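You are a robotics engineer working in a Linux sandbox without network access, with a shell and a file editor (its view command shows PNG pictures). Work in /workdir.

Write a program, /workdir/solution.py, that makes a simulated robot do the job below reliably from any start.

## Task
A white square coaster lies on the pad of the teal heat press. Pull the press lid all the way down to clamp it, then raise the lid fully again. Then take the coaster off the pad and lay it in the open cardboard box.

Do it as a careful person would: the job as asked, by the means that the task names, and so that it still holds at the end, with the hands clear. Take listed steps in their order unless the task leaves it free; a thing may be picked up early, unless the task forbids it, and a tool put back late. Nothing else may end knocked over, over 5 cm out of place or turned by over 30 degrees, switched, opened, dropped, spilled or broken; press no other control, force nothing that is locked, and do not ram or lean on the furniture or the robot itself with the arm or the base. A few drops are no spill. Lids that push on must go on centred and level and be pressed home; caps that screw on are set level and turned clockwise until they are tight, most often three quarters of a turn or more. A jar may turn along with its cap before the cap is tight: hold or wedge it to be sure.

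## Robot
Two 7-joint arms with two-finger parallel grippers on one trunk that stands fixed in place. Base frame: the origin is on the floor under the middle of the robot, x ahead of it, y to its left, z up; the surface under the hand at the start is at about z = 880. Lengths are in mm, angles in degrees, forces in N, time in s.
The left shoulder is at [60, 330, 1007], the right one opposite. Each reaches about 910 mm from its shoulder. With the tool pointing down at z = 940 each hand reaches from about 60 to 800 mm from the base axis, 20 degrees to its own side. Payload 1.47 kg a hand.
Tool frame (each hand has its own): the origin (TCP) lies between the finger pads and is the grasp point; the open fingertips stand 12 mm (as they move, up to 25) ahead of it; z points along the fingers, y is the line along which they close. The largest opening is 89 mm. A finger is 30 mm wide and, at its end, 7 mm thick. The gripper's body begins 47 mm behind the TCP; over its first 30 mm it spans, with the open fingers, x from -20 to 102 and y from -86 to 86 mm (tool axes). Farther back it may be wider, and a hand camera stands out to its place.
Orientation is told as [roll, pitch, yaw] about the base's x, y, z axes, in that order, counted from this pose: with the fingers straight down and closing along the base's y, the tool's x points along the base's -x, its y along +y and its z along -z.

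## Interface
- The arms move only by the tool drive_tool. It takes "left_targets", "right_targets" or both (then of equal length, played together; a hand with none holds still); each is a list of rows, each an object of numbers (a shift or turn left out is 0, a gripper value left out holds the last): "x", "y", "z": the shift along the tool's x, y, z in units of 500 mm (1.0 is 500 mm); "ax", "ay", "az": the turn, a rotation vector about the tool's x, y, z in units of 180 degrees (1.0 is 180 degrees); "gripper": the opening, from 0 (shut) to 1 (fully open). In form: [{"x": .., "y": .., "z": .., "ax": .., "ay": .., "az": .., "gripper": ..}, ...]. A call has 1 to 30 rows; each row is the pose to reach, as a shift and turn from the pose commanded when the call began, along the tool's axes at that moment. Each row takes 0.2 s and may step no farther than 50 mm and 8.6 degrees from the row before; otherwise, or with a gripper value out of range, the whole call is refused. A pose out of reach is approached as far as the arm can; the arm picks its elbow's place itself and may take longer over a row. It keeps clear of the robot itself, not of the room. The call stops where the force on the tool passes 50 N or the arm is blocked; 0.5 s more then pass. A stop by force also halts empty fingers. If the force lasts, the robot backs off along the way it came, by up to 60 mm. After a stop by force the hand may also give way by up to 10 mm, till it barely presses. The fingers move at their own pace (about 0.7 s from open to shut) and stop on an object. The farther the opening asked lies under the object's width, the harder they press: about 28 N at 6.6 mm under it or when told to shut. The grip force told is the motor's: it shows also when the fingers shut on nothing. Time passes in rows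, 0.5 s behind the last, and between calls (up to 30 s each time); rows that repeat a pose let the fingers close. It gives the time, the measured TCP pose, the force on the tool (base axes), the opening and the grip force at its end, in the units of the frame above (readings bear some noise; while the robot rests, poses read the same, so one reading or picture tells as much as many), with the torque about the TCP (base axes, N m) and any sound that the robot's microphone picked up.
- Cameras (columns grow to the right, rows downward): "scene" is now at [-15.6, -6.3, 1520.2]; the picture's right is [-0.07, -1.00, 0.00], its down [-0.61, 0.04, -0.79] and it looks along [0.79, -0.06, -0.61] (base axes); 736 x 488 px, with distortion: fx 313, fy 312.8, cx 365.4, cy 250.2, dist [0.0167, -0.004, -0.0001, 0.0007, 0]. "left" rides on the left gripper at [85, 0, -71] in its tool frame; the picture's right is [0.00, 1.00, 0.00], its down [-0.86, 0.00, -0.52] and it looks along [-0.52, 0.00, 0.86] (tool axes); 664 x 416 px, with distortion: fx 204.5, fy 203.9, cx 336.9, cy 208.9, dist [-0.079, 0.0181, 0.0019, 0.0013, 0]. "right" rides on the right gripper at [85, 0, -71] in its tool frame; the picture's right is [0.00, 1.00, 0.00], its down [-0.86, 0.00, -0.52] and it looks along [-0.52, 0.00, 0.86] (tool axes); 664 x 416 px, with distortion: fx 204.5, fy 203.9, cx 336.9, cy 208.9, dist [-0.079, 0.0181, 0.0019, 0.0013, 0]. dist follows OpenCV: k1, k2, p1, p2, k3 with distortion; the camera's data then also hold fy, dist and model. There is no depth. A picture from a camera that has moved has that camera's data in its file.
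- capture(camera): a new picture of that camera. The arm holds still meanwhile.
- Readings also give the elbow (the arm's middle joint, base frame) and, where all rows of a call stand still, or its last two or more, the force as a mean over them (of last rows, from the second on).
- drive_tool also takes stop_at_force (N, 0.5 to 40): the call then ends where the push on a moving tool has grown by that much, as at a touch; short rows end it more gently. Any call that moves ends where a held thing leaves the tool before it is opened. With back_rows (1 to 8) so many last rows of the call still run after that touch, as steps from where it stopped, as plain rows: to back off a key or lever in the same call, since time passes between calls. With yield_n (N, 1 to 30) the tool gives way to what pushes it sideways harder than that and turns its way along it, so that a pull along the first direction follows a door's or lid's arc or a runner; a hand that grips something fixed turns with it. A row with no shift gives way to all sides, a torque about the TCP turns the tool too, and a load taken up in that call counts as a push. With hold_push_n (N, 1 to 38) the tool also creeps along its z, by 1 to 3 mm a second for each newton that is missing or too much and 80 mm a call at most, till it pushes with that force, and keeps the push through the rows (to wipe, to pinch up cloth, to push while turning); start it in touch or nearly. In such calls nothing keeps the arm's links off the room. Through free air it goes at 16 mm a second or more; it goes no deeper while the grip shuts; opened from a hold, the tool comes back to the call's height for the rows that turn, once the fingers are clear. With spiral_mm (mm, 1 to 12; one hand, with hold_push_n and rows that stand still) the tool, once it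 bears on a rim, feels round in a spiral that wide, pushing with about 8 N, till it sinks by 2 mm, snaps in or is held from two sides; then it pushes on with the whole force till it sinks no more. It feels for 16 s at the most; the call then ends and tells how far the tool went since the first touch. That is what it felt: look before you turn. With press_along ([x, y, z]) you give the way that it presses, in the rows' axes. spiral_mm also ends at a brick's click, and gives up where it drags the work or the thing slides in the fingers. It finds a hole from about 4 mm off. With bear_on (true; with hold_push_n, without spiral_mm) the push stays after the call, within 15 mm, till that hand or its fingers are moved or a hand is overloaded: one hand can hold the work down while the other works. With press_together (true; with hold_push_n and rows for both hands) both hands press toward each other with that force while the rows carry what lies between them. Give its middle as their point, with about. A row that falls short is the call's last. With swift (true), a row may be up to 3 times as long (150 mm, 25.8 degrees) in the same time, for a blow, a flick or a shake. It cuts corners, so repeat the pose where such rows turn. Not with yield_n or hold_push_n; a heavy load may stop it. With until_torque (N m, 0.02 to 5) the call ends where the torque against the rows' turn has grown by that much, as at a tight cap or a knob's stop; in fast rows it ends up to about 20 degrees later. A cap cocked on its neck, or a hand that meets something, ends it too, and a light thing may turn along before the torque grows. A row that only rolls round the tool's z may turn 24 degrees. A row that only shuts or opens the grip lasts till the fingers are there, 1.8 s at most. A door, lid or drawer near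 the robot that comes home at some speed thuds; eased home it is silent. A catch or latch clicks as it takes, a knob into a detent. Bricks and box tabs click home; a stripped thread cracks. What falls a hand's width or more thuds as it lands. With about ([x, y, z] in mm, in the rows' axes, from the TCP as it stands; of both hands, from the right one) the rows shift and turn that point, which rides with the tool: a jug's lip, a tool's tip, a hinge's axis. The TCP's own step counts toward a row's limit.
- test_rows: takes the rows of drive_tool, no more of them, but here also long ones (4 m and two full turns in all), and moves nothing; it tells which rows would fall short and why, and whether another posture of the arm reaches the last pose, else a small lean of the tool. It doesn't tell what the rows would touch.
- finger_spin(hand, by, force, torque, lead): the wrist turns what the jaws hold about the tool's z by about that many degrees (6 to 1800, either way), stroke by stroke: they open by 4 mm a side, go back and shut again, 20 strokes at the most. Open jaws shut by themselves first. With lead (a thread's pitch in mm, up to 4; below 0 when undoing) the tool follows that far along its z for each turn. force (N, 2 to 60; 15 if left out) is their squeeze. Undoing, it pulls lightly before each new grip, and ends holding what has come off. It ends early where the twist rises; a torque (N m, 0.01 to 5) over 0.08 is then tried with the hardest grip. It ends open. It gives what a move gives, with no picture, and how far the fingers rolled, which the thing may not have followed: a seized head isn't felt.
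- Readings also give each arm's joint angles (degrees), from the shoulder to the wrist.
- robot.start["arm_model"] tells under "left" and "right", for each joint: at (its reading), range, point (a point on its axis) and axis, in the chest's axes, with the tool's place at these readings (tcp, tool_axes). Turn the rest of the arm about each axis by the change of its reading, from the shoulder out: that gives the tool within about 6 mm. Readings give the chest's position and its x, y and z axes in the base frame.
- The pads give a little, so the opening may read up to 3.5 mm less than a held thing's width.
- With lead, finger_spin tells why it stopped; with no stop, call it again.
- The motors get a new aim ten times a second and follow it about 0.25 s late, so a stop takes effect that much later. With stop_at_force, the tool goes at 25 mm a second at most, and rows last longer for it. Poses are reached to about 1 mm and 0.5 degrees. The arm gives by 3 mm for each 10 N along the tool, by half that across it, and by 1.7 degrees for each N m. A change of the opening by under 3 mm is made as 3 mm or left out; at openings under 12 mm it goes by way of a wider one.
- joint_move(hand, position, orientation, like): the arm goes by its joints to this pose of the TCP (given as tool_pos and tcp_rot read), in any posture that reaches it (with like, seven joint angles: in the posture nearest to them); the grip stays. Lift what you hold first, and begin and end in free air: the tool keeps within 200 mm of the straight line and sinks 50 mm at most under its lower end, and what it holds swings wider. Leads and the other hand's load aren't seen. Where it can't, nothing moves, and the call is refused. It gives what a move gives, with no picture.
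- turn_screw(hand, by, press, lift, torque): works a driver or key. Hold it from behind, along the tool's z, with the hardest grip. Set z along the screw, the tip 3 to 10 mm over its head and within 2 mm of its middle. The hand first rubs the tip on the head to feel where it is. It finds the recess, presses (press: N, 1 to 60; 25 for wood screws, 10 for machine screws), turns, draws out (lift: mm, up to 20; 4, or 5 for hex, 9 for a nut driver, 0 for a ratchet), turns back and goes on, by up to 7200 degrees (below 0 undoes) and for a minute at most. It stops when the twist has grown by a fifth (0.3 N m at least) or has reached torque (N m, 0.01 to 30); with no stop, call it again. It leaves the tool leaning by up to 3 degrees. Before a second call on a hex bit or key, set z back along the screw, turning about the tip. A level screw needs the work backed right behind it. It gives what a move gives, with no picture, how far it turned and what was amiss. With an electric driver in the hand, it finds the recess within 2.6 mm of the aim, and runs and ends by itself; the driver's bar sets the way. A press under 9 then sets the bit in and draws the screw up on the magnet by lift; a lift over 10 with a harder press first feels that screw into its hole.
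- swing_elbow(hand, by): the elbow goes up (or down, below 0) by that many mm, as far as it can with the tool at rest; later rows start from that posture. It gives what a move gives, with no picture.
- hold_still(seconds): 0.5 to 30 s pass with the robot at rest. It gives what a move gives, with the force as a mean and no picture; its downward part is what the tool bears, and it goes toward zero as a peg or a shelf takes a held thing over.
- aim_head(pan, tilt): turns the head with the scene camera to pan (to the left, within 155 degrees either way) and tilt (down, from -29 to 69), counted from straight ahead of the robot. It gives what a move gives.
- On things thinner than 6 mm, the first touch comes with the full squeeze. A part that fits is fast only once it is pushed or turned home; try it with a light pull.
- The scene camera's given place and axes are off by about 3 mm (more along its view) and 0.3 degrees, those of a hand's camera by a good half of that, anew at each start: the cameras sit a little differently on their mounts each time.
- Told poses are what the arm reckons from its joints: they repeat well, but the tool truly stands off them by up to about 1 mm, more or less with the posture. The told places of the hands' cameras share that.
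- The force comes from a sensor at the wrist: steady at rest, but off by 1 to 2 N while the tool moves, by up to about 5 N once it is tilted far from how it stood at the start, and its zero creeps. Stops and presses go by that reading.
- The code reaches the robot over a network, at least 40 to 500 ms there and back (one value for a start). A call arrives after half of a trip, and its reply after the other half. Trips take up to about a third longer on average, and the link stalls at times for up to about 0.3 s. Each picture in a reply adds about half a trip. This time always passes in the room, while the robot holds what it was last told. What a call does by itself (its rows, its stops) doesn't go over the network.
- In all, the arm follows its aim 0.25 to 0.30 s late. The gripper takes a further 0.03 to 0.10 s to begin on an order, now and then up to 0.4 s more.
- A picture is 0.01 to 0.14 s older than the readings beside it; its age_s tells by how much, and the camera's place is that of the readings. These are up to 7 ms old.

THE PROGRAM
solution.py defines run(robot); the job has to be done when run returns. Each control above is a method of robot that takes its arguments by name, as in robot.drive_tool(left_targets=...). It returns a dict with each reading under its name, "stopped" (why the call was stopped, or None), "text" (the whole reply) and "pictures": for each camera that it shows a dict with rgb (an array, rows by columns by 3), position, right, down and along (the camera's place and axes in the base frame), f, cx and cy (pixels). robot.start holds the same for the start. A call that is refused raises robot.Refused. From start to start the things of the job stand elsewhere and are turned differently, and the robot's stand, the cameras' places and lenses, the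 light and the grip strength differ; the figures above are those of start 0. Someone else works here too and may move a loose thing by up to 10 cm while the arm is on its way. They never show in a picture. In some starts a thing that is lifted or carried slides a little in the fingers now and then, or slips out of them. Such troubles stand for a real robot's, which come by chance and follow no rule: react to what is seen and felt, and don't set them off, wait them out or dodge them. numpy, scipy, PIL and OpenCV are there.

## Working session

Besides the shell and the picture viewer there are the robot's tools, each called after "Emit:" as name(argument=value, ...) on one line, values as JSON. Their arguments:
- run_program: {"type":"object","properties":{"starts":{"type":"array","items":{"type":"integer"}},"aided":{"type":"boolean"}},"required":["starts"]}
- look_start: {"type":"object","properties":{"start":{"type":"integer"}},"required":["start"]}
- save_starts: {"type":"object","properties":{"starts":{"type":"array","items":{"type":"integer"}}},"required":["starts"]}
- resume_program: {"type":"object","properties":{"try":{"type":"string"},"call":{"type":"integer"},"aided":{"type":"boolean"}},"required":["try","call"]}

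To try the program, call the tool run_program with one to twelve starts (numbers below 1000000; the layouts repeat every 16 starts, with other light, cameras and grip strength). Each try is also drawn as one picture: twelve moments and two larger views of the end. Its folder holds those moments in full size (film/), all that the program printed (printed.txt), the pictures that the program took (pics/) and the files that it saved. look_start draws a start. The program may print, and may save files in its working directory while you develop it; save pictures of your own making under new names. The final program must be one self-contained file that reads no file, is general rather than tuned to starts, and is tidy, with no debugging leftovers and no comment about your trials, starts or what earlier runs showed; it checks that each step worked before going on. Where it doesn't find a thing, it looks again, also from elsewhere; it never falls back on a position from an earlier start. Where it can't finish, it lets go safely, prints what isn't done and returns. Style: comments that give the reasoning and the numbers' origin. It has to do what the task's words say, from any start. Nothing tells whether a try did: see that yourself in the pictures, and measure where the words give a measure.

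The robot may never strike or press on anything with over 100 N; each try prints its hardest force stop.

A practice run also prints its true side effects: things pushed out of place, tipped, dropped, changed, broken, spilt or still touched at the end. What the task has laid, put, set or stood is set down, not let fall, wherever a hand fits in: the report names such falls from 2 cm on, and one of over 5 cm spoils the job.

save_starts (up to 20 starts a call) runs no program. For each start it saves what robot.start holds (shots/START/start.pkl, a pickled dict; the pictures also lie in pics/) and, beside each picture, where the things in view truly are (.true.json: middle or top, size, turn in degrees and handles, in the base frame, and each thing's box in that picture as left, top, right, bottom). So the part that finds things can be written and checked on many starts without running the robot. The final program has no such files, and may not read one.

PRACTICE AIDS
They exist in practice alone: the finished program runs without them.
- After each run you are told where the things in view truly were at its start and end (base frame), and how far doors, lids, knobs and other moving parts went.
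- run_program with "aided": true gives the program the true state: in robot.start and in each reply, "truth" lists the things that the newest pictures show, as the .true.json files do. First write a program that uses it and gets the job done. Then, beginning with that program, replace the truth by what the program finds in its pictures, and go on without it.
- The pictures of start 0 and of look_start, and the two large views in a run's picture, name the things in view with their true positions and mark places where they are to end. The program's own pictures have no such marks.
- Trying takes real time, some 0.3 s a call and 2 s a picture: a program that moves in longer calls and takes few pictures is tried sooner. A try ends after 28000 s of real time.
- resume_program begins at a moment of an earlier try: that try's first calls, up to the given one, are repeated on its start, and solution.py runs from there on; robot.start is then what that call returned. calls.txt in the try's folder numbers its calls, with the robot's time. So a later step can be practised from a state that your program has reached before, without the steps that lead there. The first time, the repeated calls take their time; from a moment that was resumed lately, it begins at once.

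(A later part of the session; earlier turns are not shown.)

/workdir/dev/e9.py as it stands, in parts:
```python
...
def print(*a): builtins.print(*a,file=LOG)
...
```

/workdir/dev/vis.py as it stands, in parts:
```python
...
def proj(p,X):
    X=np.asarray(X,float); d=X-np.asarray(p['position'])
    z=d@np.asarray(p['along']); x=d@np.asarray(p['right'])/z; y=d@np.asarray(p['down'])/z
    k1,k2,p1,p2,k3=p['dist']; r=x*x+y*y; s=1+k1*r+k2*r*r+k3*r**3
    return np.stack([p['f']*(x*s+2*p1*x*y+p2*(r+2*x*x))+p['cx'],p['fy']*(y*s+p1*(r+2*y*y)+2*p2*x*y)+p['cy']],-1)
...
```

```bash
cd /workdir; ls runs; ls runs/010_start31; echo; cat runs/010_start31/log.txt | cut -c1-260; echo ------; cat runs/010_start21/log.txt | cut -c1-260
```

```text
002_start3
003_start0
004_start0
005_start0
006_start0
007_start0
008_start1
008_start12
008_start2
008_start5
009_start2
010_start18
010_start19
010_start21
010_start22
010_start24
010_start26
010_start29
010_start31
above_right.pkl
calls.txt
down_right.pkl
end_right.pkl
end_scene.pkl
film
film.png
front_right.pkl
lifted_right.pkl
lifted_scene.pkl
log.txt
look_right.pkl
open_left.pkl
over_left.pkl
over_right.pkl
over_scene.pkl
parked_left.pkl
parked_right.pkl
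parked_scene.pkl
pics
pre_left.pkl
pre_right.pkl
pre_scene.pkl
printed.txt
rear_right.pkl
shut_right.pkl
shut_scene.pkl
slid_right.pkl
solution.py

pre t=3.7 l p=[528.8, 220.9, 1332.6] r=[-64.8, 0.1, 89.8] F=[1.5, 1.2, -0.1] T=[-0.07, 0.1, -0.12] gap=45.6 gf=0.0 q=[61, -37, -26, 115, -62, 50, -38] el=[13, 464, 1269]  
   coaster [540.0, 220.0, 957.0] 0.0 0 in tool [-213.3  549.6  272.7] overlap -200.2
in t=6.6 l p=[601.2, 219.7, 1300.2] r=[-64.9, 0.0, 90.2] F=[1.5, 0.6, -0.1] T=[-0.05, 0.09, -0.06] gap=45.6 gf=0.1 q=[64, -26, -38, 111, -62, 38, -37] el=[49, 427, 1288]  
grip t=8.2 l p=[600.9, 219.4, 1297.8] r=[-64.9, -0.5, 90.1] F=[-1.5, 1.0, 0.0] T=[0.17, 0.15, -0.06] gap=21.6 gf=28.0 q=[64, -26, -38, 112, -62, 38, -37] el=[48, 427, 1288]  
down t=12.3 l p=[395.8, 219.3, 1047.4] r=[-46.1, -0.2, 90.0] F=[-0.9, 1.1, -0.4] T=[0.09, -0.16, -0.1] gap=21.6 gf=27.9 q=[54, -60, -21, 161, -61, 52, -24] el=[-60, 528, 1194]  
clamp t=13.9 l p=[395.1, 219.4, 1039.2] r=[-45.7, -0.2, 90.1] F=[-0.9, 3.5, 11.8] T=[0.23, 0.07, -0.28] gap=21.6 gf=27.9 q=[54, -60, -22, 162, -62, 51, -23] el=[-59, 529, 1194]  ['heard: click']
raise t=18.9 l p=[593.3, 218.3, 1293.7] r=[-64.1, -0.6, 89.8] F=[-8.3, 1.5, -3.3] T=[0.08, 0.34, -0.23] gap=21.6 gf=27.4 q=[64, -28, -37, 113, -62, 39, -38] el=[45, 432, 1286]  
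stop t=20.2 l p=[602.4, 218.3, 1297.2] r=[-64.7, -0.6, 89.9] F=[-21.7, 3.8, -7.6] T=[0.09, 0.25, -0.19] gap=21.6 gf=27.7 q=[64, -26, -38, 111, -62, 38, -38] el=[50, 425, 1289]  
ease t=21.2 l p=[602.4, 218.3, 1297.1] r=[-64.8, -0.6, 90.0] F=[-2.9, 0.9, -2.0] T=[0.14, 0.31, -0.29] gap=21.6 gf=28.1 q=[64, -26, -38, 111, -62, 37, -38] el=[49, 425, 1289]  
grip t=22.8 l p=[602.3, 218.3, 1297.3] r=[-64.9, -0.6, 90.0] F=[1.5, 0.4, -0.4] T=[-0.03, 0.06, -0.03] gap=45.9 gf=0.1 q=[64, -26, -38, 111, -62, 37, -38] el=[49, 425, 1289]  
out t=24.4 l p=[529.1, 221.9, 1336.1] r=[-65.5, 0.5, 90.3] F=[1.5, 0.5, -0.3] T=[-0.04, 0.07, -0.05] gap=45.9 gf=0.0 q=[60, -37, -25, 115, -61, 49, -38] el=[10, 460, 1270]  
park t=28.6 l p=[300.5, 449.6, 1329.9] r=[-0.2, 0.2, -0.1] F=[0.4, -0.2, -0.3] T=[0.03, 0.05, 0.0] gap=0.0 gf=22.8 q=[85, -39, -35, 61, -40, 146, -158] el=[77, 484, 1261]  
   coaster [540.0, 220.0, 957.0] 0.0 0 in tool [-213.1  549.7  272.3] overlap -199.8
pre t=33.1 r p=[407.1, 70.1, 1132.8] r=[34.9, 0.0, -90.0] F=[-1.2, -0.6, -0.5] T=[0.05, -0.18, 0.05] gap=0.0 gf=22.9 q=[40, -6, 19, 105, -31, 64, -21] el=[65, -303, 1303]  
look t=34.8 r p=[486.2, 219.7, 1054.3] r=[34.8, 0.0, -90.1] F=[-1.1, 0.1, 0.3] T=[-0.01, -0.13, -0.01] gap=0.0 gf=22.9 q=[48, 32, 19, 69, -45, 69, -14] el=[179, -170, 1228]  
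   coaster [540.0, 220.0, 957.0] 0.0 0 in tool [  0.4 -11.4 110.6] overlap -38.1
above t=36.6 r p=[537.9, 219.9, 992.4] r=[35.3, 0.0, -90.2] F=[-1.3, 1.1, 0.5] T=[-0.12, -0.11, -0.08] gap=0.0 gf=22.7 q=[46, 40, 17, 67, -47, 62, -14] el=[205, -157, 1201]  
   coaster [569.0, 210.0, 957.0] -1.0 0 in tool [-9.8  5.  46.9] overlap 25.6
touch t=39.3 r p=[536.4, 219.9, 981.4] r=[35.3, -0.1, -89.7] F=[-0.9, -0.3, 0.1] T=[-0.01, -0.18, 0.01] gap=0.0 gf=22.1 q=[46, 39, 17, 69, -47, 60, -13] el=[205, -158, 1202] stopped in row 8 (right hand): the force on the tool changed by as much as  
drag t=42.1 r p=[455.4, 180.4, 981.4] r=[35.1, 0.1, -80.0] F=[-0.4, 0.5, 3.9] T=[0.06, -0.28, 0.01] gap=0.0 gf=23.0 q=[41, 20, 21, 99, -47, 47, -12] el=[158, -220, 1266]  
up t=43.5 r p=[424.8, 174.8, 1017.8] r=[34.7, -0.1, -79.9] F=[-1.5, 0.1, -0.8] T=[0.0, -0.25, -0.02] gap=0.0 gf=23.2 q=[41, 14, 23, 101, -43, 51, -14] el=[136, -236, 1279]  
   coaster [486.0, 173.0, 957.0] 8.0 0 in tool [-12.4  14.7  84.1] overlap -11.6
front t=45.4 r p=[413.9, 162.7, 978.4] r=[55.1, 0.2, -82.1] F=[-1.4, -0.1, -0.6] T=[0.02, -0.19, 0.0] gap=20.0 gf=0.1 q=[49, 13, 19, 114, -77, 49, 21] el=[122, -234, 1282]  
   coaster [486.0, 173.0, 957.0] 8.0 0 in tool [ 0.2 24.1 72. ] overlap 0.5
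touch t=48.0 r p=[413.8, 162.5, 969.3] r=[54.9, 0.2, -82.1] F=[-1.3, -0.5, 0.2] T=[0.04, -0.2, 0.04] gap=19.7 gf=0.0 q=[49, 14, 19, 115, -78, 49, 22] el=[125, -231, 1280] stopped in row 7 (right hand): the force on the tool changed by as much as  
heel [424.36373781 164.06551417 941.01649582]
ov 12.63901271741125
under t=50.2 r p=[424.9, 168.6, 970.5] r=[53.8, -0.6, -82.0] F=[-21.8, -8.7, 3.0] T=[-0.21, 0.19, -0.39] gap=21.6 gf=5.3 q=[48, 16, 19, 112, -76, 49, 19] el=[132, -225, 1276]  
grip t=51.6 r p=[420.8, 170.3, 969.4] r=[53.8, 0.0, -81.8] F=[-27.5, -8.9, 1.0] T=[0.07, 0.02, -0.53] gap=7.6 gf=27.7 q=[48, 15, 19, 112, -77, 49, 20] el=[131, -225, 1276]  
lift t=53.5 r p=[424.2, 169.0, 973.4] r=[52.6, -1.6, -80.1] F=[0.7, 0.0, -1.3] T=[0.0, -0.13, 0.01] gap=0.0 gf=23.0 q=[47, 15, 19, 112, -75, 48, 15] el=[130, -229, 1278] stopped in row 6 (right hand): the force on the tool passed its limit at 87 
   coaster [509.0, 167.0, 957.0] 9.0 0 in tool [-16.1  37.1  76.3] overlap -3.8
rear t=56.4 r p=[491.5, 174.8, 1062.0] r=[9.8, -0.2, -81.8] F=[0.1, 0.0, -0.4] T=[-0.01, -0.01, 0.0] gap=0.0 gf=23.4 q=[39, 39, 25, 51, -23, 87, -40] el=[217, -173, 1205]  
   coaster [509.0, 167.0, 957.0] 9.0 0 in tool [ -9.8  -1.9 106.3] overlap -33.8
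touch t=59.6 r p=[492.0, 174.9, 1042.5] r=[9.9, -0.2, -81.8] F=[0.1, 0.3, 0.4] T=[-0.04, 0.01, 0.0] gap=0.0 gf=22.9 q=[38, 38, 25, 57, -23, 82, -39] el=[217, -180, 1211]  
grip t=60.8 r p=[492.1, 174.9, 1042.1] r=[9.6, -0.2, -81.8] F=[-0.2, 0.0, -0.2] T=[0.0, -0.03, 0.0] gap=11.9 gf=0.0 q=[38, 38, 25, 56, -23, 83, -39] el=[217, -179, 1210]  
deep t=62.6 r p=[495.4, 174.9, 1019.9] r=[9.6, -0.2, -81.8] F=[-0.2, -0.1, -0.4] T=[0.0, -0.05, 0.0] gap=11.9 gf=0.1 q=[37, 38, 25, 60, -23, 79, -38] el=[219, -183, 1211]  
grip t=63.7 r p=[495.4, 174.8, 1020.1] r=[9.6, -0.2, -81.8] F=[-0.3, 0.2, 0.0] T=[-0.04, -0.04, 0.0] gap=0.0 gf=22.8 q=[37, 37, 25, 60, -23, 79, -38] el=[219, -183, 1211]  
lifted t=65.1 r p=[475.3, 172.0, 1049.5] r=[9.6, -0.2, -81.8] F=[-0.4, 0.1, -0.6] T=[-0.02, -0.07, 0.0] gap=0.0 gf=22.8 q=[37, 34, 26, 61, -22, 82, -38] el=[208, -188, 1223]  
   coaster [509.0, 167.0, 957.0] 9.0 0 in tool [-9.4 16.8 96.7] overlap -24.2
half t=67.9 r p=[455.5, 21.4, 1049.9] r=[10.2, 0.2, -90.1] F=[-0.2, 0.3, -0.4] T=[-0.06, -0.03, -0.01] gap=0.0 gf=22.4 q=[21, 4, 24, 101, -9, 68, -42] el=[115, -286, 1296]  
   coaster [509.0, 167.0, 957.0] 9.0 0 in tool [145.4  35.9 101.4] overlap -28.9
over t=69.6 r p=[458.5, -59.8, 1054.1] r=[11.8, 0.1, -78.0] F=[-0.2, 0.0, -0.5] T=[0.0, -0.04, 0.01] gap=0.0 gf=22.7 q=[16, -9, 19, 115, -2, 63, -66] el=[60, -313, 1304]  
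   coaster [509.0, 167.0, 957.0] 9.0 0 in tool [211.2  74.6 115.2] overlap -42.7
down t=72.6 r p=[458.6, -60.9, 984.5] r=[11.8, 0.0, -78.1] F=[-0.7, 0.2, 0.1] T=[-0.04, -0.1, 0.0] gap=0.0 gf=22.8 q=[16, -6, 19, 124, -3, 51, -65] el=[71, -309, 1304]  
   coaster [509.0, 167.0, 957.0] 9.0 0 in tool [212.6  88.7  46.6] overlap 25.9
touch t=76.5 r p=[459.2, -60.2, 944.8] r=[12.2, -0.1, -78.0] F=[-0.6, 0.3, 0.0] T=[-0.04, -0.09, 0.0] gap=0.0 gf=22.7 q=[16, -4, 19, 128, -5, 44, -63] el=[83, -305, 1303]  
   coaster [509.0, 167.0, 957.0] 9.0 0 in tool [211.9  96.4   8. ] overlap 64.5
D 58.266804955546284
open t=78.4 r p=[463.8, -59.8, 944.8] r=[12.2, -0.1, -78.0] F=[-0.5, 0.2, -0.4] T=[-0.04, -0.08, 0.0] gap=15.9 gf=0.0 q=[16, -3, 19, 128, -6, 44, -63] el=[87, -304, 1302]  
th30 t=81.4 r p=[422.5, -68.1, 934.6] r=[11.8, 0.0, -78.1] F=[-0.4, -0.2, -0.2] T=[0.02, -0.06, 0.01] gap=44.0 gf=0.1 q=[18, -10, 20, 136, -3, 43, -63] el=[54, -313, 1304]  
   coaster [509.0, 167.0, 957.0] 9.0 0 in tool [212.2 134.9   5.3] overlap 67.2
th12 t=83.5 r p=[418.0, -69.4, 915.9] r=[11.8, 0.0, -78.0] F=[-0.7, 0.2, -0.4] T=[-0.05, -0.1, 0.0] gap=55.9 gf=0.0 q=[18, -9, 20, 138, -3, 40, -62] el=[59, -311, 1304]  
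   coaster [509.0, 167.0, 957.0] 9.0 0 in tool [212.3 143.6 -12. ] overlap 84.5
back t=85.8 r p=[406.2, -71.6, 915.9] r=[12.3, -0.1, -78.0] F=[-0.7, 0.1, 0.0] T=[-0.03, -0.1, 0.0] gap=55.9 gf=0.1 q=[18, -11, 20, 141, -3, 39, -62] el=[46, -315, 1304]  
   coaster [509.0, 167.0, 957.0] 9.0 0 in tool [211.9 155.5  -8.5] overlap 81.0
up t=87.9 r p=[406.3, -72.3, 1035.7] r=[12.0, 0.1, -78.1] F=[-0.5, 0.1, -0.3] T=[-0.01, -0.09, -0.01] gap=55.9 gf=0.0 q=[19, -19, 18, 127, 1, 60, -66] el=[12, -330, 1301]  
   coaster [509.0, 167.0, 957.0] 9.0 0 in tool [212.8 130.1 108.5] overlap -36.0
------
pre t=3.8 l p=[528.9, 219.5, 1333.6] r=[-64.9, -0.1, 89.8] F=[-0.4, 0.0, -0.1] T=[0.01, 0.0, 0.02] gap=45.5 gf=0.0 q=[61, -37, -26, 115, -62, 50, -38] el=[13, 462, 1270]  
   coaster [540.0, 220.0, 957.0] 0.0 0 in tool [-211.8  550.3  272.2] overlap -199.7
in t=5.6 l p=[601.2, 220.0, 1299.4] r=[-65.1, 0.1, 90.0] F=[-0.1, -0.1, 1.0] T=[0.01, 0.14, 0.03] gap=45.5 gf=0.1 q=[64, -26, -38, 112, -62, 37, -37] el=[48, 428, 1288]  
grip t=7.2 l p=[600.7, 220.3, 1298.0] r=[-65.1, -0.2, 89.8] F=[-2.3, -0.8, 0.1] T=[0.19, 0.04, 0.18] gap=21.6 gf=28.4 q=[64, -27, -38, 112, -62, 37, -37] el=[47, 429, 1288]  
down t=11.0 l p=[395.8, 220.0, 1046.3] r=[-46.0, -0.1, 90.0] F=[-1.2, 1.9, 0.1] T=[0.12, -0.23, -0.05] gap=21.6 gf=27.8 q=[54, -60, -21, 161, -61, 51, -24] el=[-62, 527, 1194]  
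clamp t=12.4 l p=[394.9, 219.9, 1039.4] r=[-45.8, 0.1, 89.9] F=[-2.0, 3.3, 15.3] T=[0.37, -0.05, -0.04] gap=21.6 gf=28.0 q=[54, -61, -22, 162, -62, 51, -23] el=[-61, 529, 1193]  ['heard: click']
raise t=16.6 l p=[593.3, 219.3, 1292.9] r=[-64.2, -0.4, 89.8] F=[-9.9, 1.2, -2.3] T=[0.18, 0.29, -0.15] gap=21.6 gf=27.9 q=[63, -28, -36, 113, -62, 38, -37] el=[43, 432, 1286]  
stop t=17.8 l p=[603.9, 219.1, 1296.7] r=[-65.0, -0.3, 89.8] F=[-16.7, 2.5, -4.3] T=[0.09, 0.23, -0.09] gap=21.6 gf=28.0 q=[63, -26, -38, 111, -62, 36, -38] el=[49, 424, 1289]  
ease t=18.6 l p=[603.9, 219.1, 1296.7] r=[-64.9, -0.4, 89.9] F=[1.1, -1.0, -1.0] T=[0.2, 0.15, -0.17] gap=21.6 gf=27.7 q=[63, -26, -38, 112, -62, 37, -38] el=[48, 424, 1289]  
grip t=19.7 l p=[602.7, 220.1, 1300.0] r=[-65.1, 0.2, 89.9] F=[-0.2, -0.3, -0.3] T=[0.03, -0.02, 0.06] gap=46.1 gf=0.2 q=[63, -26, -38, 111, -61, 37, -38] el=[48, 425, 1289]  
out t=20.9 l p=[528.3, 219.7, 1332.1] r=[-65.2, -0.3, 90.3] F=[-0.3, -0.2, -0.5] T=[0.02, -0.04, 0.04] gap=46.1 gf=0.0 q=[62, -37, -26, 115, -63, 50, -37] el=[14, 464, 1269]  
park t=24.6 l p=[300.2, 449.8, 1330.2] r=[-0.6, 0.1, 0.0] F=[0.1, 0.0, 0.1] T=[0.01, 0.02, 0.0] gap=0.0 gf=20.1 q=[86, -40, -35, 61, -40, 146, -158] el=[80, 486, 1260]  
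   coaster [540.0, 220.0, 957.0] 0.0 0 in tool [-211.8  550.2  272.2] overlap -199.7
pre t=28.7 r p=[406.6, 69.7, 1133.7] r=[35.0, 0.1, -89.8] F=[0.0, -0.1, 0.1] T=[0.03, -0.02, -0.01] gap=0.0 gf=22.6 q=[40, -6, 19, 105, -31, 64, -21] el=[64, -304, 1303]  
look t=30.4 r p=[486.4, 219.9, 1052.0] r=[35.0, -0.2, -90.0] F=[0.0, -0.1, -0.2] T=[0.05, -0.04, 0.0] gap=0.0 gf=22.4 q=[48, 32, 19, 69, -45, 69, -14] el=[179, -170, 1228]  
   coaster [540.0, 220.0, 957.0] 0.0 0 in tool [  0.4 -10.6 108.6] overlap -36.1
above t=32.3 r p=[536.0, 219.9, 992.4] r=[35.1, -0.1, -90.0] F=[-0.2, -0.1, 0.1] T=[0.04, -0.04, 0.0] gap=0.0 gf=22.5 q=[46, 39, 17, 68, -47, 62, -14] el=[204, -158, 1202]  
   coaster [540.0, 220.0, 957.0] 0.0 0 in tool [  0.2 -17.1  31.3] overlap 41.2
touch t=34.8 r p=[537.3, 220.5, 981.5] r=[35.1, -0.1, -90.0] F=[-0.1, -0.5, 1.1] T=[0.07, -0.02, 0.01] gap=0.0 gf=22.3 q=[46, 40, 17, 68, -47, 61, -13] el=[206, -157, 1200] stopped in row 9 (right hand): the force on the tool changed by as much as  
drag t=37.4 r p=[454.6, 179.3, 981.6] r=[35.2, 0.6, -80.3] F=[1.4, 0.3, 4.4] T=[0.01, -0.14, 0.03] gap=0.0 gf=22.3 q=[41, 20, 20, 100, -47, 46, -12] el=[157, -222, 1267]  
up t=38.4 r p=[424.8, 174.1, 1018.7] r=[34.7, -0.2, -79.8] F=[0.0, -0.5, 0.1] T=[0.08, -0.01, 0.02] gap=0.0 gf=22.9 q=[41, 14, 23, 101, -43, 51, -14] el=[136, -236, 1279]  
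   coaster [455.0, 178.0, 957.0] 11.0 0 in tool [ -1.3 -10.1  68. ] overlap 4.5
front t=39.9 r p=[383.0, 163.9, 979.1] r=[55.3, 0.2, -79.0] F=[0.1, -0.2, 0.4] T=[0.05, 0.01, 0.0] gap=20.0 gf=0.1 q=[49, 10, 21, 118, -78, 49, 22] el=[110, -244, 1288]  
   coaster [455.0, 178.0, 957.0] 11.0 0 in tool [ 0.  23.6 72.9] overlap -0.4
touch t=41.9 r p=[382.5, 164.6, 969.4] r=[54.9, -0.2, -79.1] F=[0.0, -0.1, 0.9] T=[0.03, -0.01, -0.03] gap=20.0 gf=0.2 q=[49, 11, 21, 118, -78, 49, 22] el=[113, -240, 1286] stopped in row 7 (right hand): the force on the tool changed by as much as  
heel [393.00466609 166.52233748 941.11649582]
ov 12.464668037849101
under t=43.9 r p=[409.0, 168.5, 969.8] r=[54.9, -0.2, -79.1] F=[0.4, 0.0, 0.3] T=[0.02, 0.05, -0.02] gap=20.0 gf=0.1 q=[48, 13, 20, 115, -79, 47, 21] el=[124, -233, 1281]  
grip t=44.9 r p=[409.1, 168.9, 973.4] r=[55.8, -0.1, -79.3] F=[-0.7, -0.8, 4.0] T=[0.05, -0.44, -0.1] gap=10.8 gf=27.6 q=[48, 13, 20, 115, -80, 48, 22] el=[123, -234, 1281]  
lift t=46.7 r p=[422.5, 171.8, 1016.0] r=[54.3, 0.3, -78.5] F=[-0.4, 0.7, 1.9] T=[0.02, -0.18, 0.0] gap=4.3 gf=25.5 q=[46, 10, 20, 112, -73, 46, 12] el=[118, -245, 1286]  
   coaster [470.0, 181.0, 983.0] 11.0 34 in tool [-0.6  1.4 58.5] overlap 14.0
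rear t=48.8 r p=[462.2, 178.9, 1061.8] r=[9.8, 0.0, -79.3] F=[-0.4, 0.4, 2.0] T=[-0.07, -0.11, -0.01] gap=4.0 gf=25.2 q=[39, 33, 26, 60, -21, 83, -39] el=[202, -187, 1226]  
   coaster [473.0, 180.0, 1002.0] 11.0 79 in tool [-0.9  0.5 60.8] overlap 11.7
touch t=50.0 r p=[461.9, 179.0, 1061.8] r=[9.9, -0.1, -79.3] F=[0.0, 0.1, 0.9] T=[0.08, -0.1, -0.02] gap=4.0 gf=25.4 q=[39, 33, 26, 60, -21, 83, -39] el=[202, -187, 1226] stopped in row 3 (right hand): the force on the tool changed by as much as  
grip t=51.0 r p=[461.9, 179.0, 1061.9] r=[9.9, -0.1, -79.3] F=[-0.4, 0.0, 0.2] T=[0.01, -0.05, 0.0] gap=12.1 gf=0.1 q=[39, 33, 26, 60, -21, 83, -39] el=[202, -187, 1226]  
deep t=52.6 r p=[465.6, 179.3, 1040.1] r=[9.9, -0.1, -79.3] F=[-0.3, 0.0, 0.3] T=[0.01, -0.03, -0.02] gap=12.1 gf=0.0 q=[38, 33, 26, 64, -21, 79, -39] el=[204, -189, 1227]  
grip t=53.6 r p=[465.5, 179.3, 1039.9] r=[9.9, -0.1, -79.3] F=[-0.1, -0.4, 0.7] T=[0.06, -0.02, -0.01] gap=4.0 gf=25.4 q=[38, 33, 26, 64, -21, 79, -39] el=[203, -189, 1227]  
lifted t=54.8 r p=[446.2, 175.6, 1069.3] r=[9.9, -0.1, -79.3] F=[-0.2, -0.3, -0.2] T=[0.03, -0.03, 0.0] gap=4.0 gf=25.5 q=[39, 30, 26, 64, -21, 83, -38] el=[193, -194, 1236]  
   coaster [456.0, 180.0, 1007.0] 11.0 80 in tool [ 2.6 -0.4 63.2] overlap 9.3
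half t=56.8 r p=[425.9, 25.3, 1069.8] r=[10.0, 0.0, -89.8] F=[-0.5, 0.0, -0.4] T=[0.0, -0.07, -0.01] gap=4.0 gf=25.8 q=[24, 0, 23, 102, -8, 71, -41] el=[97, -291, 1300]  
   coaster [437.0, 28.0, 1008.0] 1.0 80 in tool [ 2.7  0.2 62.8] overlap 9.7
over t=58.3 r p=[328.0, -34.4, 1056.8] r=[11.7, -0.2, -91.7] F=[0.2, -0.2, 0.0] T=[0.03, 0.01, 0.01] gap=0.0 gf=22.5 q=[26, -23, 22, 126, 0, 69, -41] el=[-13, -344, 1295] stopped in row 5 (right hand): the held thing left the tool; the commanded  
   coaster [373.0, 6.0, 910.0] -1.0 37 in tool [ 42.2  13.1 152.5] overlap -80.0
down t=60.2 r p=[313.1, -40.7, 984.3] r=[12.0, -0.1, -91.2] F=[0.0, -0.1, 0.3] T=[0.04, -0.01, 0.01] gap=0.0 gf=22.8 q=[28, -25, 24, 139, 0, 57, -39] el=[-20, -348, 1293]  
   coaster [373.0, 6.0, 910.0] -1.0 37 in tool [48.1 42.2 84.8] overlap -12.3
touch t=63.7 r p=[312.7, -40.8, 944.3] r=[12.0, -0.1, -90.7] F=[0.1, -0.1, 0.3] T=[0.02, 0.0, -0.01] gap=0.0 gf=22.1 q=[27, -22, 25, 143, 0, 50, -38] el=[-9, -341, 1296]  
   coaster [373.0, 6.0, 910.0] -1.0 37 in tool [47.6 51.3 45.9] overlap 26.6
D 58.7779752529788
open t=64.6 r p=[318.8, -40.9, 944.3] r=[11.9, 0.1, -91.2] F=[-0.2, -0.4, 0.1] T=[0.05, -0.04, 0.01] gap=16.0 gf=0.0 q=[27, -21, 24, 143, -1, 49, -38] el=[-5, -339, 1297]  
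th30 t=67.4 r p=[276.0, -39.5, 934.3] r=[12.0, 0.1, -90.7] F=[-0.1, -0.2, 0.3] T=[0.02, -0.01, 0.0] gap=43.9 gf=0.0 q=[30, -26, 27, 148, 2, 49, -35] el=[-28, -354, 1290]  
   coaster [386.0, 8.0, 907.0] -1.0 32 in tool [ 48.8 101.3  49.5] overlap 23.0
th12 t=69.1 r p=[270.8, -40.6, 915.6] r=[12.0, 0.1, -91.2] F=[-0.2, 0.0, 0.3] T=[0.01, -0.03, -0.01] gap=56.0 gf=0.0 q=[30, -25, 28, 150, 2, 46, -33] el=[-25, -351, 1292]  
   coaster [386.0, 8.0, 907.0] -1.0 32 in tool [ 51.  109.9  32.2] overlap 40.3
back t=70.6 r p=[259.3, -40.2, 915.6] r=[12.0, 0.1, -91.2] F=[-0.4, 0.0, 0.3] T=[0.0, -0.05, -0.01] gap=56.0 gf=0.0 q=[32, -27, 29, 151, 3, 47, -32] el=[-31, -357, 1289]  
   coaster [386.0, 8.0, 907.0] -1.0 32 in tool [ 50.8 121.1  34.6] overlap 37.9
up t=73.0 r p=[258.4, -40.4, 1035.0] r=[12.3, -0.2, -90.7] F=[-0.1, -0.1, 0.2] T=[0.02, -0.01, 0.0] gap=56.0 gf=0.1 q=[33, -33, 24, 136, 3, 68, -37] el=[-53, -378, 1278]  
   coaster [386.0, 8.0, 907.0] -1.0 32 in tool [ 50.4  96.9 151.9] overlap -79.4
```

```bash
cd /workdir; cat runs/010_start21/printed.txt | tail -30 | cut -c1-400; for s in 18 19 22 24 26 29; do echo == $s; grep -A1 -E "^(lift|rear|lifted|half|over|down) " runs/010_start$s/log.txt | grep -oE "overlap.*|^(lift|rear|lifted|half|over|down) t=[0-9.]*" | tr '\n' ' '; echo; done; python3 - <<'E'
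import pickle,cv2,numpy as np
ims=[]
for f in ['rear_right','lifted_right','over_right','end_right']:
    p=pickle.load(open(f'runs/010_start21/{f}.pkl','rb'))[0]; ims.append(p['rgb'][...,::-1])
cv2.imwrite('view/a.png',np.vstack([np.hstack(ims[:2]),np.hstack(ims[2:])]))
E
```

```text
== 18
down t=14.2 lift t=65.4 overlap 13.9 rear t=68.6 overlap 13.7 lifted t=77.6 overlap 36.1 half t=81.3 overlap 36.1 over t=85.3 overlap 35.8 down t=89.6 overlap 35.7 
== 19
down t=11.4 lift t=51.6 overlap 12.1 rear t=54.1 overlap 12.3 lifted t=60.8 overlap 34.3 half t=63.2 overlap 35.3 over t=65.3 overlap 35.2 down t=67.8 overlap 34.7 
== 22
down t=12.5 lift t=55.8 overlap 13.5 rear t=58.4 overlap 12.8 lifted t=65.5 overlap 36.5 half t=68.3 overlap 35.4 over t=70.9 overlap 28.6 down t=73.7 overlap 28.1 
== 24
down t=11.9 lift t=53.0 overlap 14.5 rear t=55.5 overlap 13.8 lifted t=62.8 overlap 35.6 half t=65.6 overlap 35.9 over t=67.9 overlap 36.1 down t=70.7 overlap 29.2 
== 26
down t=11.1 lift t=50.6 overlap 14.0 rear t=53.1 overlap 14.9 lifted t=59.8 overlap 36.6 half t=62.1 overlap 32.8 over t=63.8 overlap 33.9 down t=66.0 overlap 33.1 
== 29
down t=11.6 lift t=53.3 overlap 13.6 rear t=55.8 overlap 13.2 lifted t=63.0 overlap 35.2 half t=65.7 overlap 35.0 over t=68.2 overlap 34.8 down t=71.0 overlap 34.4 
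```

View /workdir/view/a.png

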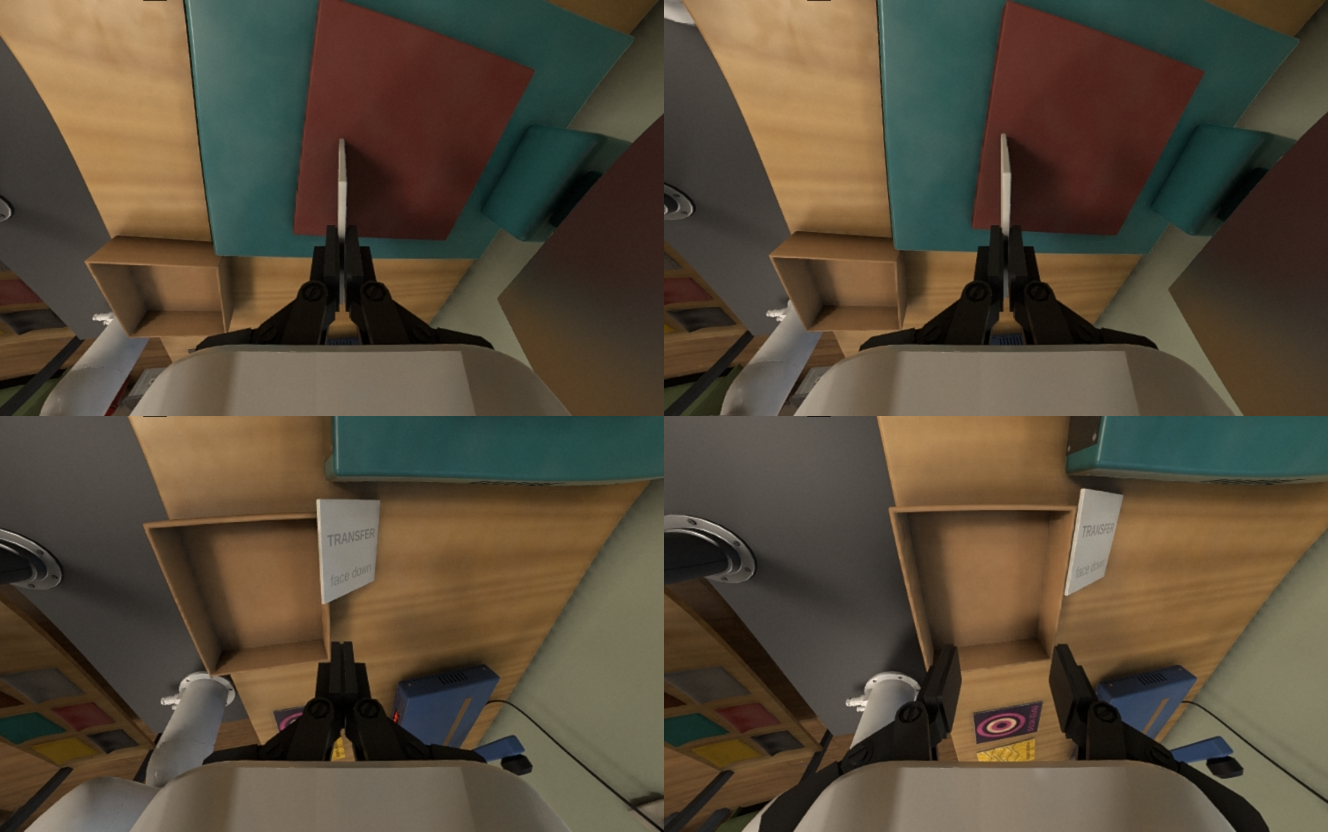

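```bash
cd /workdir; python3 - <<'E'
import json,glob,pickle,numpy as np,cv2
for s in range(16):
    T={}
    for c in('scene','left','right'):
        j=json.load(open(f'shots/{s}/pics/000_{c}.true.json'))
        for t in (j if isinstance(j,list) else j.get('things',j)): T[t['name']]=t
    st=pickle.load(open(f'shots/{s}/start.pkl','rb'))
    p=T['heat press'];l=T['heat press lid'];b=T.get('mailer',{})
    print(s,p.get('centre'),p.get('size'),p.get('yaw'),l.get('pivot'),l.get('now'),b.get('top'),b.get('yaw'),np.round(st['pictures']['scene']['position']),round(st['pictures']['scene']['f']),round(st['pictures']['right']['f']),st['head pan, tilt'],np.round(st['left_tool_pos']))
ims=[cv2.imread(f'shots/{s}/pics/000_scene.png')[90:400,130:560] for s in range(16)]
cv2.imwrite('view/a.png',np.vstack([np.hstack(ims[i*4:i*4+4]) for i in range(4)]))
E
```

```text
0 [550.0, 170.0, 945.0] [300.0, 400.0, 130.0] -90.0 [705.0, 170.0, 1005.0] 65.0 [415.0, -128.0, 884.0] -149.0 [ -16.   -6. 1520.] 313 204 [-4.2, 37.4] [ 327.  330. 1230.]
1 [550.0, 170.0, 945.0] [300.0, 400.0, 130.0] -90.0 [705.0, 170.0, 1005.0] 65.0 [321.0, -103.0, 884.0] -62.0 [ -19.    7. 1513.] 341 204 [4.7, 42.2] [ 327.  330. 1230.]
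2 [550.0, 220.0, 945.0] [300.0, 400.0, 130.0] -90.0 [705.0, 220.0, 1005.0] 65.0 [544.0, -100.0, 884.0] 13.0 [ -13.   -2. 1526.] 335 204 [-1.0, 33.8] [ 327.  330. 1230.]
3 [550.0, 120.0, 945.0] [300.0, 400.0, 130.0] -90.0 [705.0, 120.0, 1005.0] 65.0 [299.0, -204.0, 884.0] -137.0 [ -20.  -12. 1511.] 384 204 [-8.4, 43.6] [ 327.  330. 1230.]
4 [550.0, 120.0, 945.0] [300.0, 400.0, 130.0] -90.0 [705.0, 120.0, 1005.0] 65.0 [529.0, -152.0, 884.0] -11.0 [ -18.   19. 1520.] 360 204 [12.4, 37.5] [ 326.  330. 1230.]
5 [550.0, 220.0, 945.0] [300.0, 400.0, 130.0] -90.0 [705.0, 220.0, 1005.0] 65.0 [272.0, -40.0, 884.0] -92.0 [ -30.   35. 1508.] 349 204 [25.6, 46.1] [ 327.  330. 1230.]
6 [600.0, 220.0, 945.0] [300.0, 400.0, 130.0] -90.0 [755.0, 220.0, 1005.0] 65.0 [373.0, -153.0, 884.0] 6.0 [ -19.    2. 1512.] 313 204 [1.4, 43.0] [ 327.  330. 1230.]
7 [550.0, 170.0, 945.0] [300.0, 400.0, 130.0] -90.0 [705.0, 170.0, 1005.0] 65.0 [501.0, -93.0, 884.0] 93.0 [ -13.    5. 1528.] 343 204 [3.5, 32.6] [ 327.  331. 1230.]
8 [550.0, 120.0, 945.0] [300.0, 400.0, 130.0] -90.0 [705.0, 120.0, 1005.0] 65.0 [500.0, -186.0, 884.0] 68.0 [ -15.  -13. 1524.] 305 204 [-8.2, 35.2] [ 327.  330. 1230.]
9 [600.0, 170.0, 945.0] [300.0, 400.0, 130.0] -90.0 [755.0, 170.0, 1005.0] 65.0 [355.0, -96.0, 884.0] 81.0 [ -17.   -3. 1516.] 376 204 [-1.8, 40.4] [ 327.  330. 1230.]
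10 [600.0, 220.0, 945.0] [300.0, 400.0, 130.0] -90.0 [755.0, 220.0, 1005.0] 65.0 [443.0, -71.0, 884.0] 119.0 [ -16.    2. 1517.] 346 204 [1.0, 39.3] [ 327.  330. 1229.]
11 [550.0, 170.0, 945.0] [300.0, 400.0, 130.0] -90.0 [705.0, 170.0, 1005.0] 65.0 [504.0, -107.0, 884.0] -141.0 [ -16.   14. 1522.] 324 204 [9.4, 36.1] [ 327.  331. 1229.]
12 [550.0, 120.0, 945.0] [300.0, 400.0, 130.0] -90.0 [705.0, 120.0, 1005.0] 65.0 [592.0, -196.0, 884.0] 114.0 [ -12.   -5. 1532.] 326 204 [-3.3, 29.6] [ 327.  330. 1230.]
13 [550.0, 120.0, 945.0] [300.0, 400.0, 130.0] -90.0 [705.0, 120.0, 1005.0] 65.0 [489.0, -213.0, 884.0] -34.0 [ -16.   -5. 1520.] 293 204 [-3.1, 37.9] [ 327.  330. 1230.]
14 [550.0, 170.0, 945.0] [300.0, 400.0, 130.0] -90.0 [705.0, 170.0, 1005.0] 65.0 [331.0, -177.0, 884.0] -27.0 [ -18.    0. 1513.] 328 204 [0.3, 42.1] [ 327.  330. 1229.]
15 [550.0, 220.0, 945.0] [300.0, 400.0, 130.0] -90.0 [705.0, 220.0, 1005.0] 65.0 [405.0, -72.0, 884.0] -168.0 [ -16.    3. 1519.] 350 204 [1.8, 37.9] [ 327.  330. 1229.]
```

View /workdir/view/a.png

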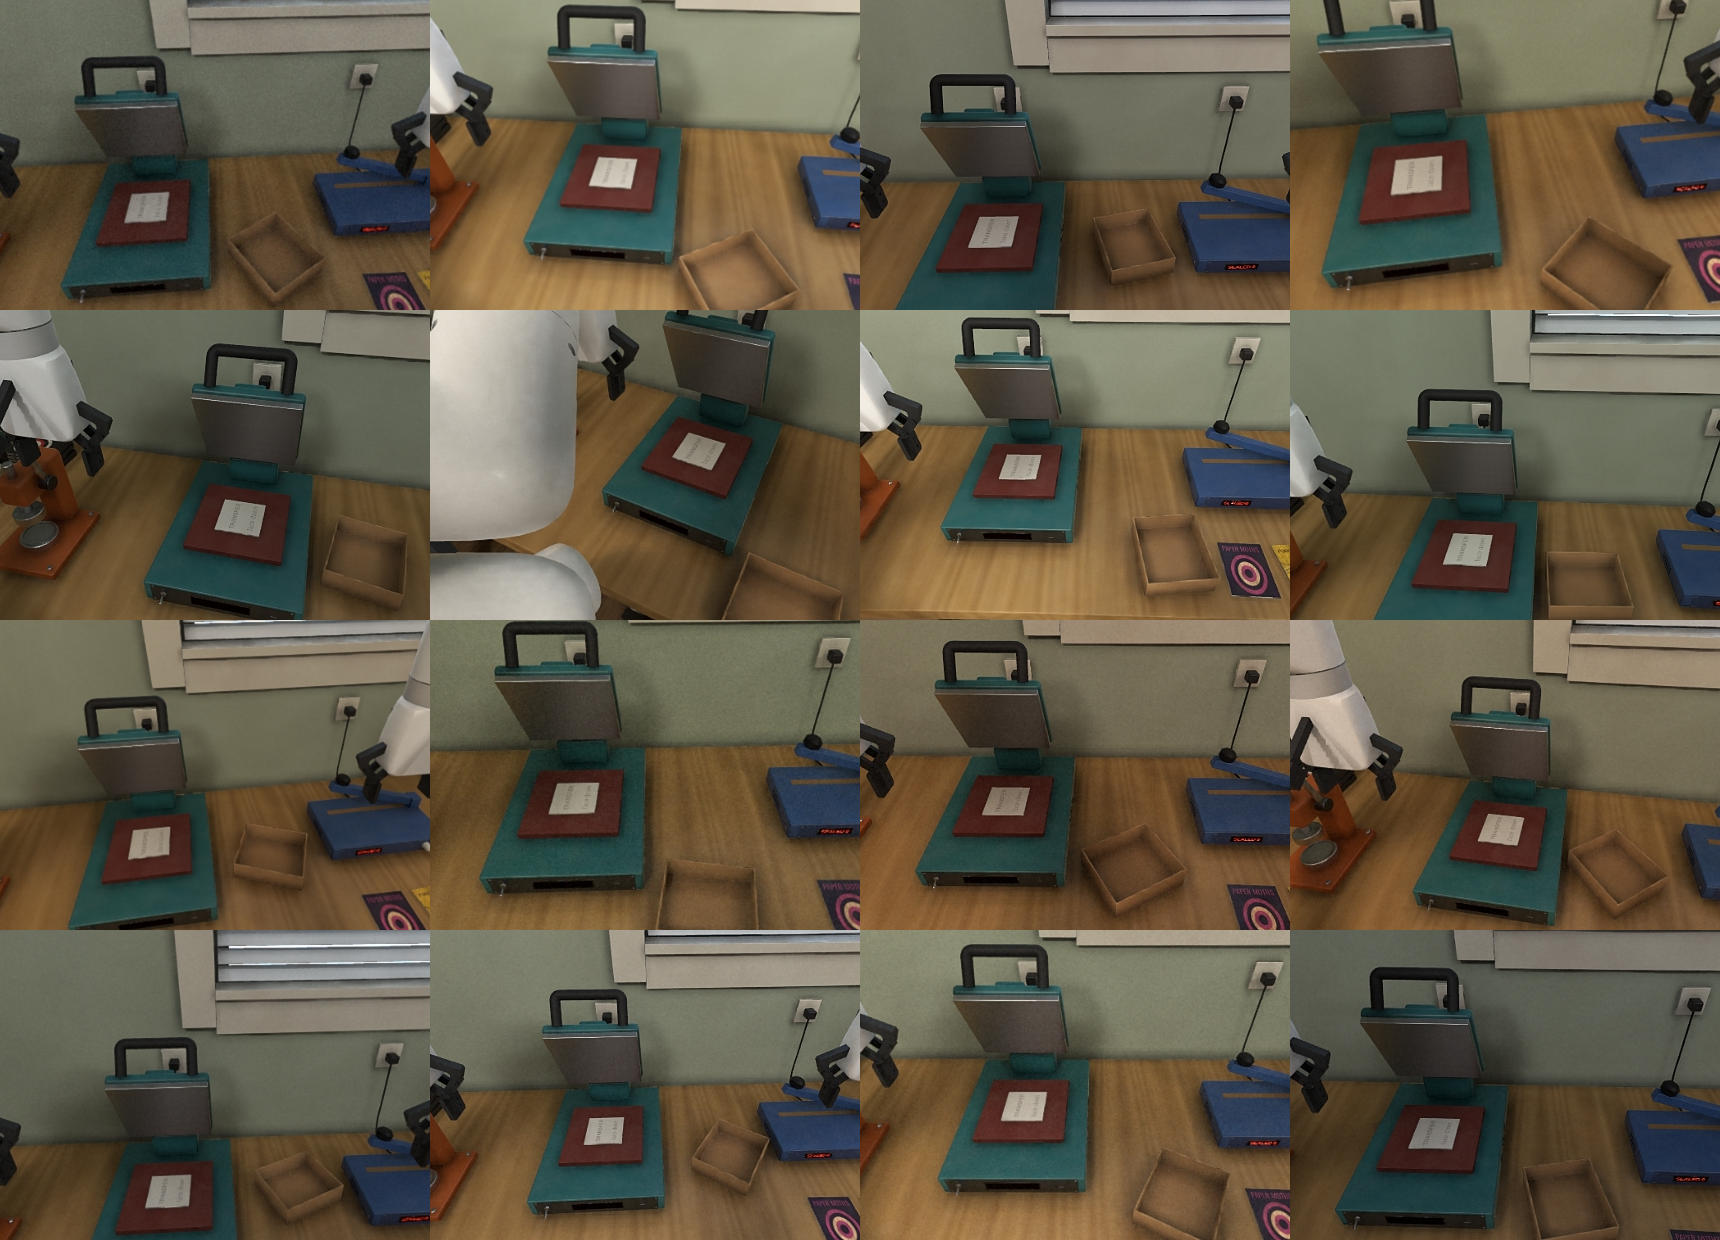

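```bash
cd /workdir; cat > dev/data.py <<'E'
import json,glob,pickle,numpy as np,cv2,re,os
def starts():
    out=[]
    for d in sorted(glob.glob('/workdir/shots/*/start.pkl'),key=lambda s:int(s.split('/')[-2])):
        s=d.split('/')[-2]; T={}
        for c in('scene','left','right'):
            j=json.load(open(f'/workdir/shots/{s}/pics/000_{c}.true.json'))
            for t in (j if isinstance(j,list) else j.get('things',j)): T[t['name']]=t
        st=pickle.load(open(d,'rb'))
        for c in('scene','left','right'): out.append((f's{s}',c,st['pictures'][c],st,T))
    return out
def runs(pat='*',dirs='0[01]*'):
    out=[]
    for f in sorted(glob.glob(f'/workdir/runs/{dirs}/{pat}.pkl')):
        d=pickle.load(open(f,'rb'))
        if len(d)!=3: continue
        out.append((f.split('/')[-2].replace('start','')+'/'+os.path.basename(f)[:-4],f[:-4].split('_')[-1],d[0],d[1],d[2]))
    return out
E
python3 - <<'E'
import sys; sys.path.insert(0,'dev')
from vis import *; from data import *
D=[d for d in starts() if d[1]=='scene']+runs('look_right')+runs('parked_scene')+runs('pre_left')+runs('parked_right')
print(D[0][4].keys()); print(D[0][4]['heat press lid']); print({k:v for k,v in D[0][2].items() if k!='rgb'})
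st={}
for n,c,p,r,T in D:
    pad=np.array(T['heat press lid']['pivot'])-[165,0,50]
    co=np.array(T['coaster with transfer']['centre'])+[0,0,2]
    for k,P in dict(pad=pad+[-75,60,0],pad2=pad+[80,0,0],teal=pad+[-140,60,-12],teal2=pad+[60,-125,-12],co=co+[0,38,0],table=pad+[-260,0,-75],box=np.array(T['mailer']['top']) if 'mailer' in T else pad).items():
        u=proj(p,P).round().astype(int)
        if not(2<u[0]<p['rgb'].shape[1]-3 and 2<u[1]<p['rgb'].shape[0]-3): continue
        v=p['rgb'][u[1]-2:u[1]+3,u[0]-2:u[0]+3].reshape(-1,3).astype(float)
        m=np.median(v,0)+1
        st.setdefault((n.split('/')[-1] if '/' in n else 'start',k),[]).append([np.log(m[0]/m[1]),np.log(m[1]/m[2]),m.max(),v.std(0).mean()])
for k,v in st.items():
    v=np.array(v); print(k,len(v),' rg %.2f %.2f gb %.2f %.2f V %d %d sd %.1f'%(v[:,0].min(),v[:,0].max(),v[:,1].min(),v[:,1].max(),v[:,2].min(),v[:,2].max(),v[:,3].max()))
E
```

```text
dict_keys(['heat press lid', 'coaster with transfer', 'mailer', 'badge press lever', 'heat press  switch', 'sticker pouch', 'badge press upper die', 'impulse sealer bar', 'open mailer box', 'impulse sealer timer knob', 'heat press', 'impulse sealer'])
{'name': 'heat press lid', 'centre': [615.0, 170.0, 1148.0], 'handles': [[604.0, 170.0, 1298.0]], 'moves': 'turns', 'axis': [0.0, 1.0, 0.0], 'pivot': [705.0, 170.0, 1005.0], 'now': 65.0, 'shut_open': [0.0, 65.0], 'box': [513, 302, 719, 448]}
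{'position': array([ -15.6,   -6.3, 1520.2]), 'right': array([-0.0727, -0.9974,  0.    ]), 'down': array([-0.6059,  0.0442, -0.7943]), 'along': array([ 0.7922, -0.0578, -0.6075]), 'f': 313.0, 'cx': 365.4, 'cy': 250.2, 'fy': 312.8, 'dist': array([ 0.0167, -0.004 , -0.0001,  0.0007,  0.    ]), 'model': 'radial', 'age_s': 0.035}
('start', 'pad') 16  rg 0.62 0.76 gb 0.11 0.25 V 61 101 sd 2.9
('start', 'pad2') 16  rg 0.65 0.80 gb 0.11 0.30 V 47 88 sd 2.7
('start', 'teal') 16  rg -0.76 -0.60 gb -0.03 0.08 V 59 97 sd 2.6
('start', 'teal2') 16  rg -0.78 -0.62 gb -0.02 0.13 V 49 82 sd 3.5
('start', 'co') 16  rg 0.00 0.13 gb 0.05 0.15 V 121 198 sd 49.5
('start', 'table') 15  rg 0.23 0.36 gb 0.46 0.58 V 103 181 sd 2.8
('start', 'box') 16  rg 0.26 0.37 gb 0.38 0.51 V 90 159 sd 2.3
('look_right', 'pad') 12  rg 0.54 0.69 gb 0.10 0.19 V 62 120 sd 1.9
('look_right', 'pad2') 12  rg 0.60 0.78 gb 0.12 0.26 V 52 93 sd 1.7
('look_right', 'teal') 12  rg -0.54 -0.41 gb -0.04 0.06 V 70 128 sd 2.2
('look_right', 'teal2') 12  rg -0.64 0.25 gb 0.00 0.34 V 9 86 sd 16.7
('look_right', 'co') 12  rg -0.05 0.08 gb 0.04 0.14 V 124 224 sd 2.0
('look_right', 'box') 12  rg 0.00 0.31 gb 0.18 0.44 V 3 147 sd 2.9
('parked_scene', 'pad') 12  rg 0.65 0.74 gb 0.06 0.22 V 56 100 sd 2.3
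('parked_scene', 'pad2') 12  rg 0.60 0.80 gb 0.09 0.25 V 49 93 sd 3.3
('parked_scene', 'teal') 12  rg -0.79 -0.63 gb -0.04 0.05 V 55 96 sd 2.0
('parked_scene', 'teal2') 12  rg -0.82 -0.58 gb -0.05 0.07 V 43 80 sd 2.6
('parked_scene', 'co') 12  rg 0.00 0.11 gb 0.02 0.13 V 117 204 sd 17.6
('parked_scene', 'table') 11  rg 0.23 0.35 gb 0.45 0.55 V 93 179 sd 2.6
('parked_scene', 'box') 12  rg 0.26 0.37 gb 0.35 0.46 V 76 157 sd 2.0
('pre_left', 'pad') 10  rg 0.55 0.69 gb 0.02 0.21 V 63 98 sd 2.3
('pre_left', 'pad2') 12  rg 0.60 0.75 gb 0.09 0.22 V 55 81 sd 2.3
('pre_left', 'teal2') 12  rg -0.65 -0.52 gb -0.04 0.07 V 49 85 sd 2.5
('pre_left', 'co') 12  rg -0.02 0.10 gb 0.03 0.15 V 129 193 sd 2.4
('pre_left', 'box') 1  rg 0.33 0.33 gb 0.42 0.42 V 97 97 sd 1.2
('parked_right', 'pad') 12  rg 0.55 0.70 gb 0.12 0.21 V 72 125 sd 2.2
('parked_right', 'pad2') 12  rg 0.56 0.72 gb 0.11 0.24 V 65 114 sd 2.6
('parked_right', 'teal') 12  rg -0.84 -0.65 gb -0.02 0.07 V 65 114 sd 2.2
('parked_right', 'teal2') 12  rg -0.88 -0.72 gb -0.03 0.09 V 57 92 sd 3.5
('parked_right', 'co') 12  rg -0.05 0.12 gb 0.04 0.12 V 146 245 sd 48.8
('parked_right', 'table') 12  rg 0.16 0.31 gb 0.48 0.56 V 103 217 sd 3.3
('parked_right', 'box') 12  rg 0.21 0.35 gb 0.38 0.44 V 97 193 sd 2.5
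```

```bash
cd /workdir; python3 - <<'E'
import sys; sys.path.insert(0,'dev')
from vis import *; from data import *
def pick(pat,ks): 
    D=runs(pat); return [D[k] for k in ks]
rows=[]
for pat in ['parked_right','over_right','down_right','over_scene']:
    rows.append(np.hstack([cv2.resize(d[2]['rgb'][...,::-1],(580,364)) for d in pick(pat,[0,1,7])]))
cv2.imwrite('view/a.png',np.vstack(rows))
E
```

```text
(no output)
```

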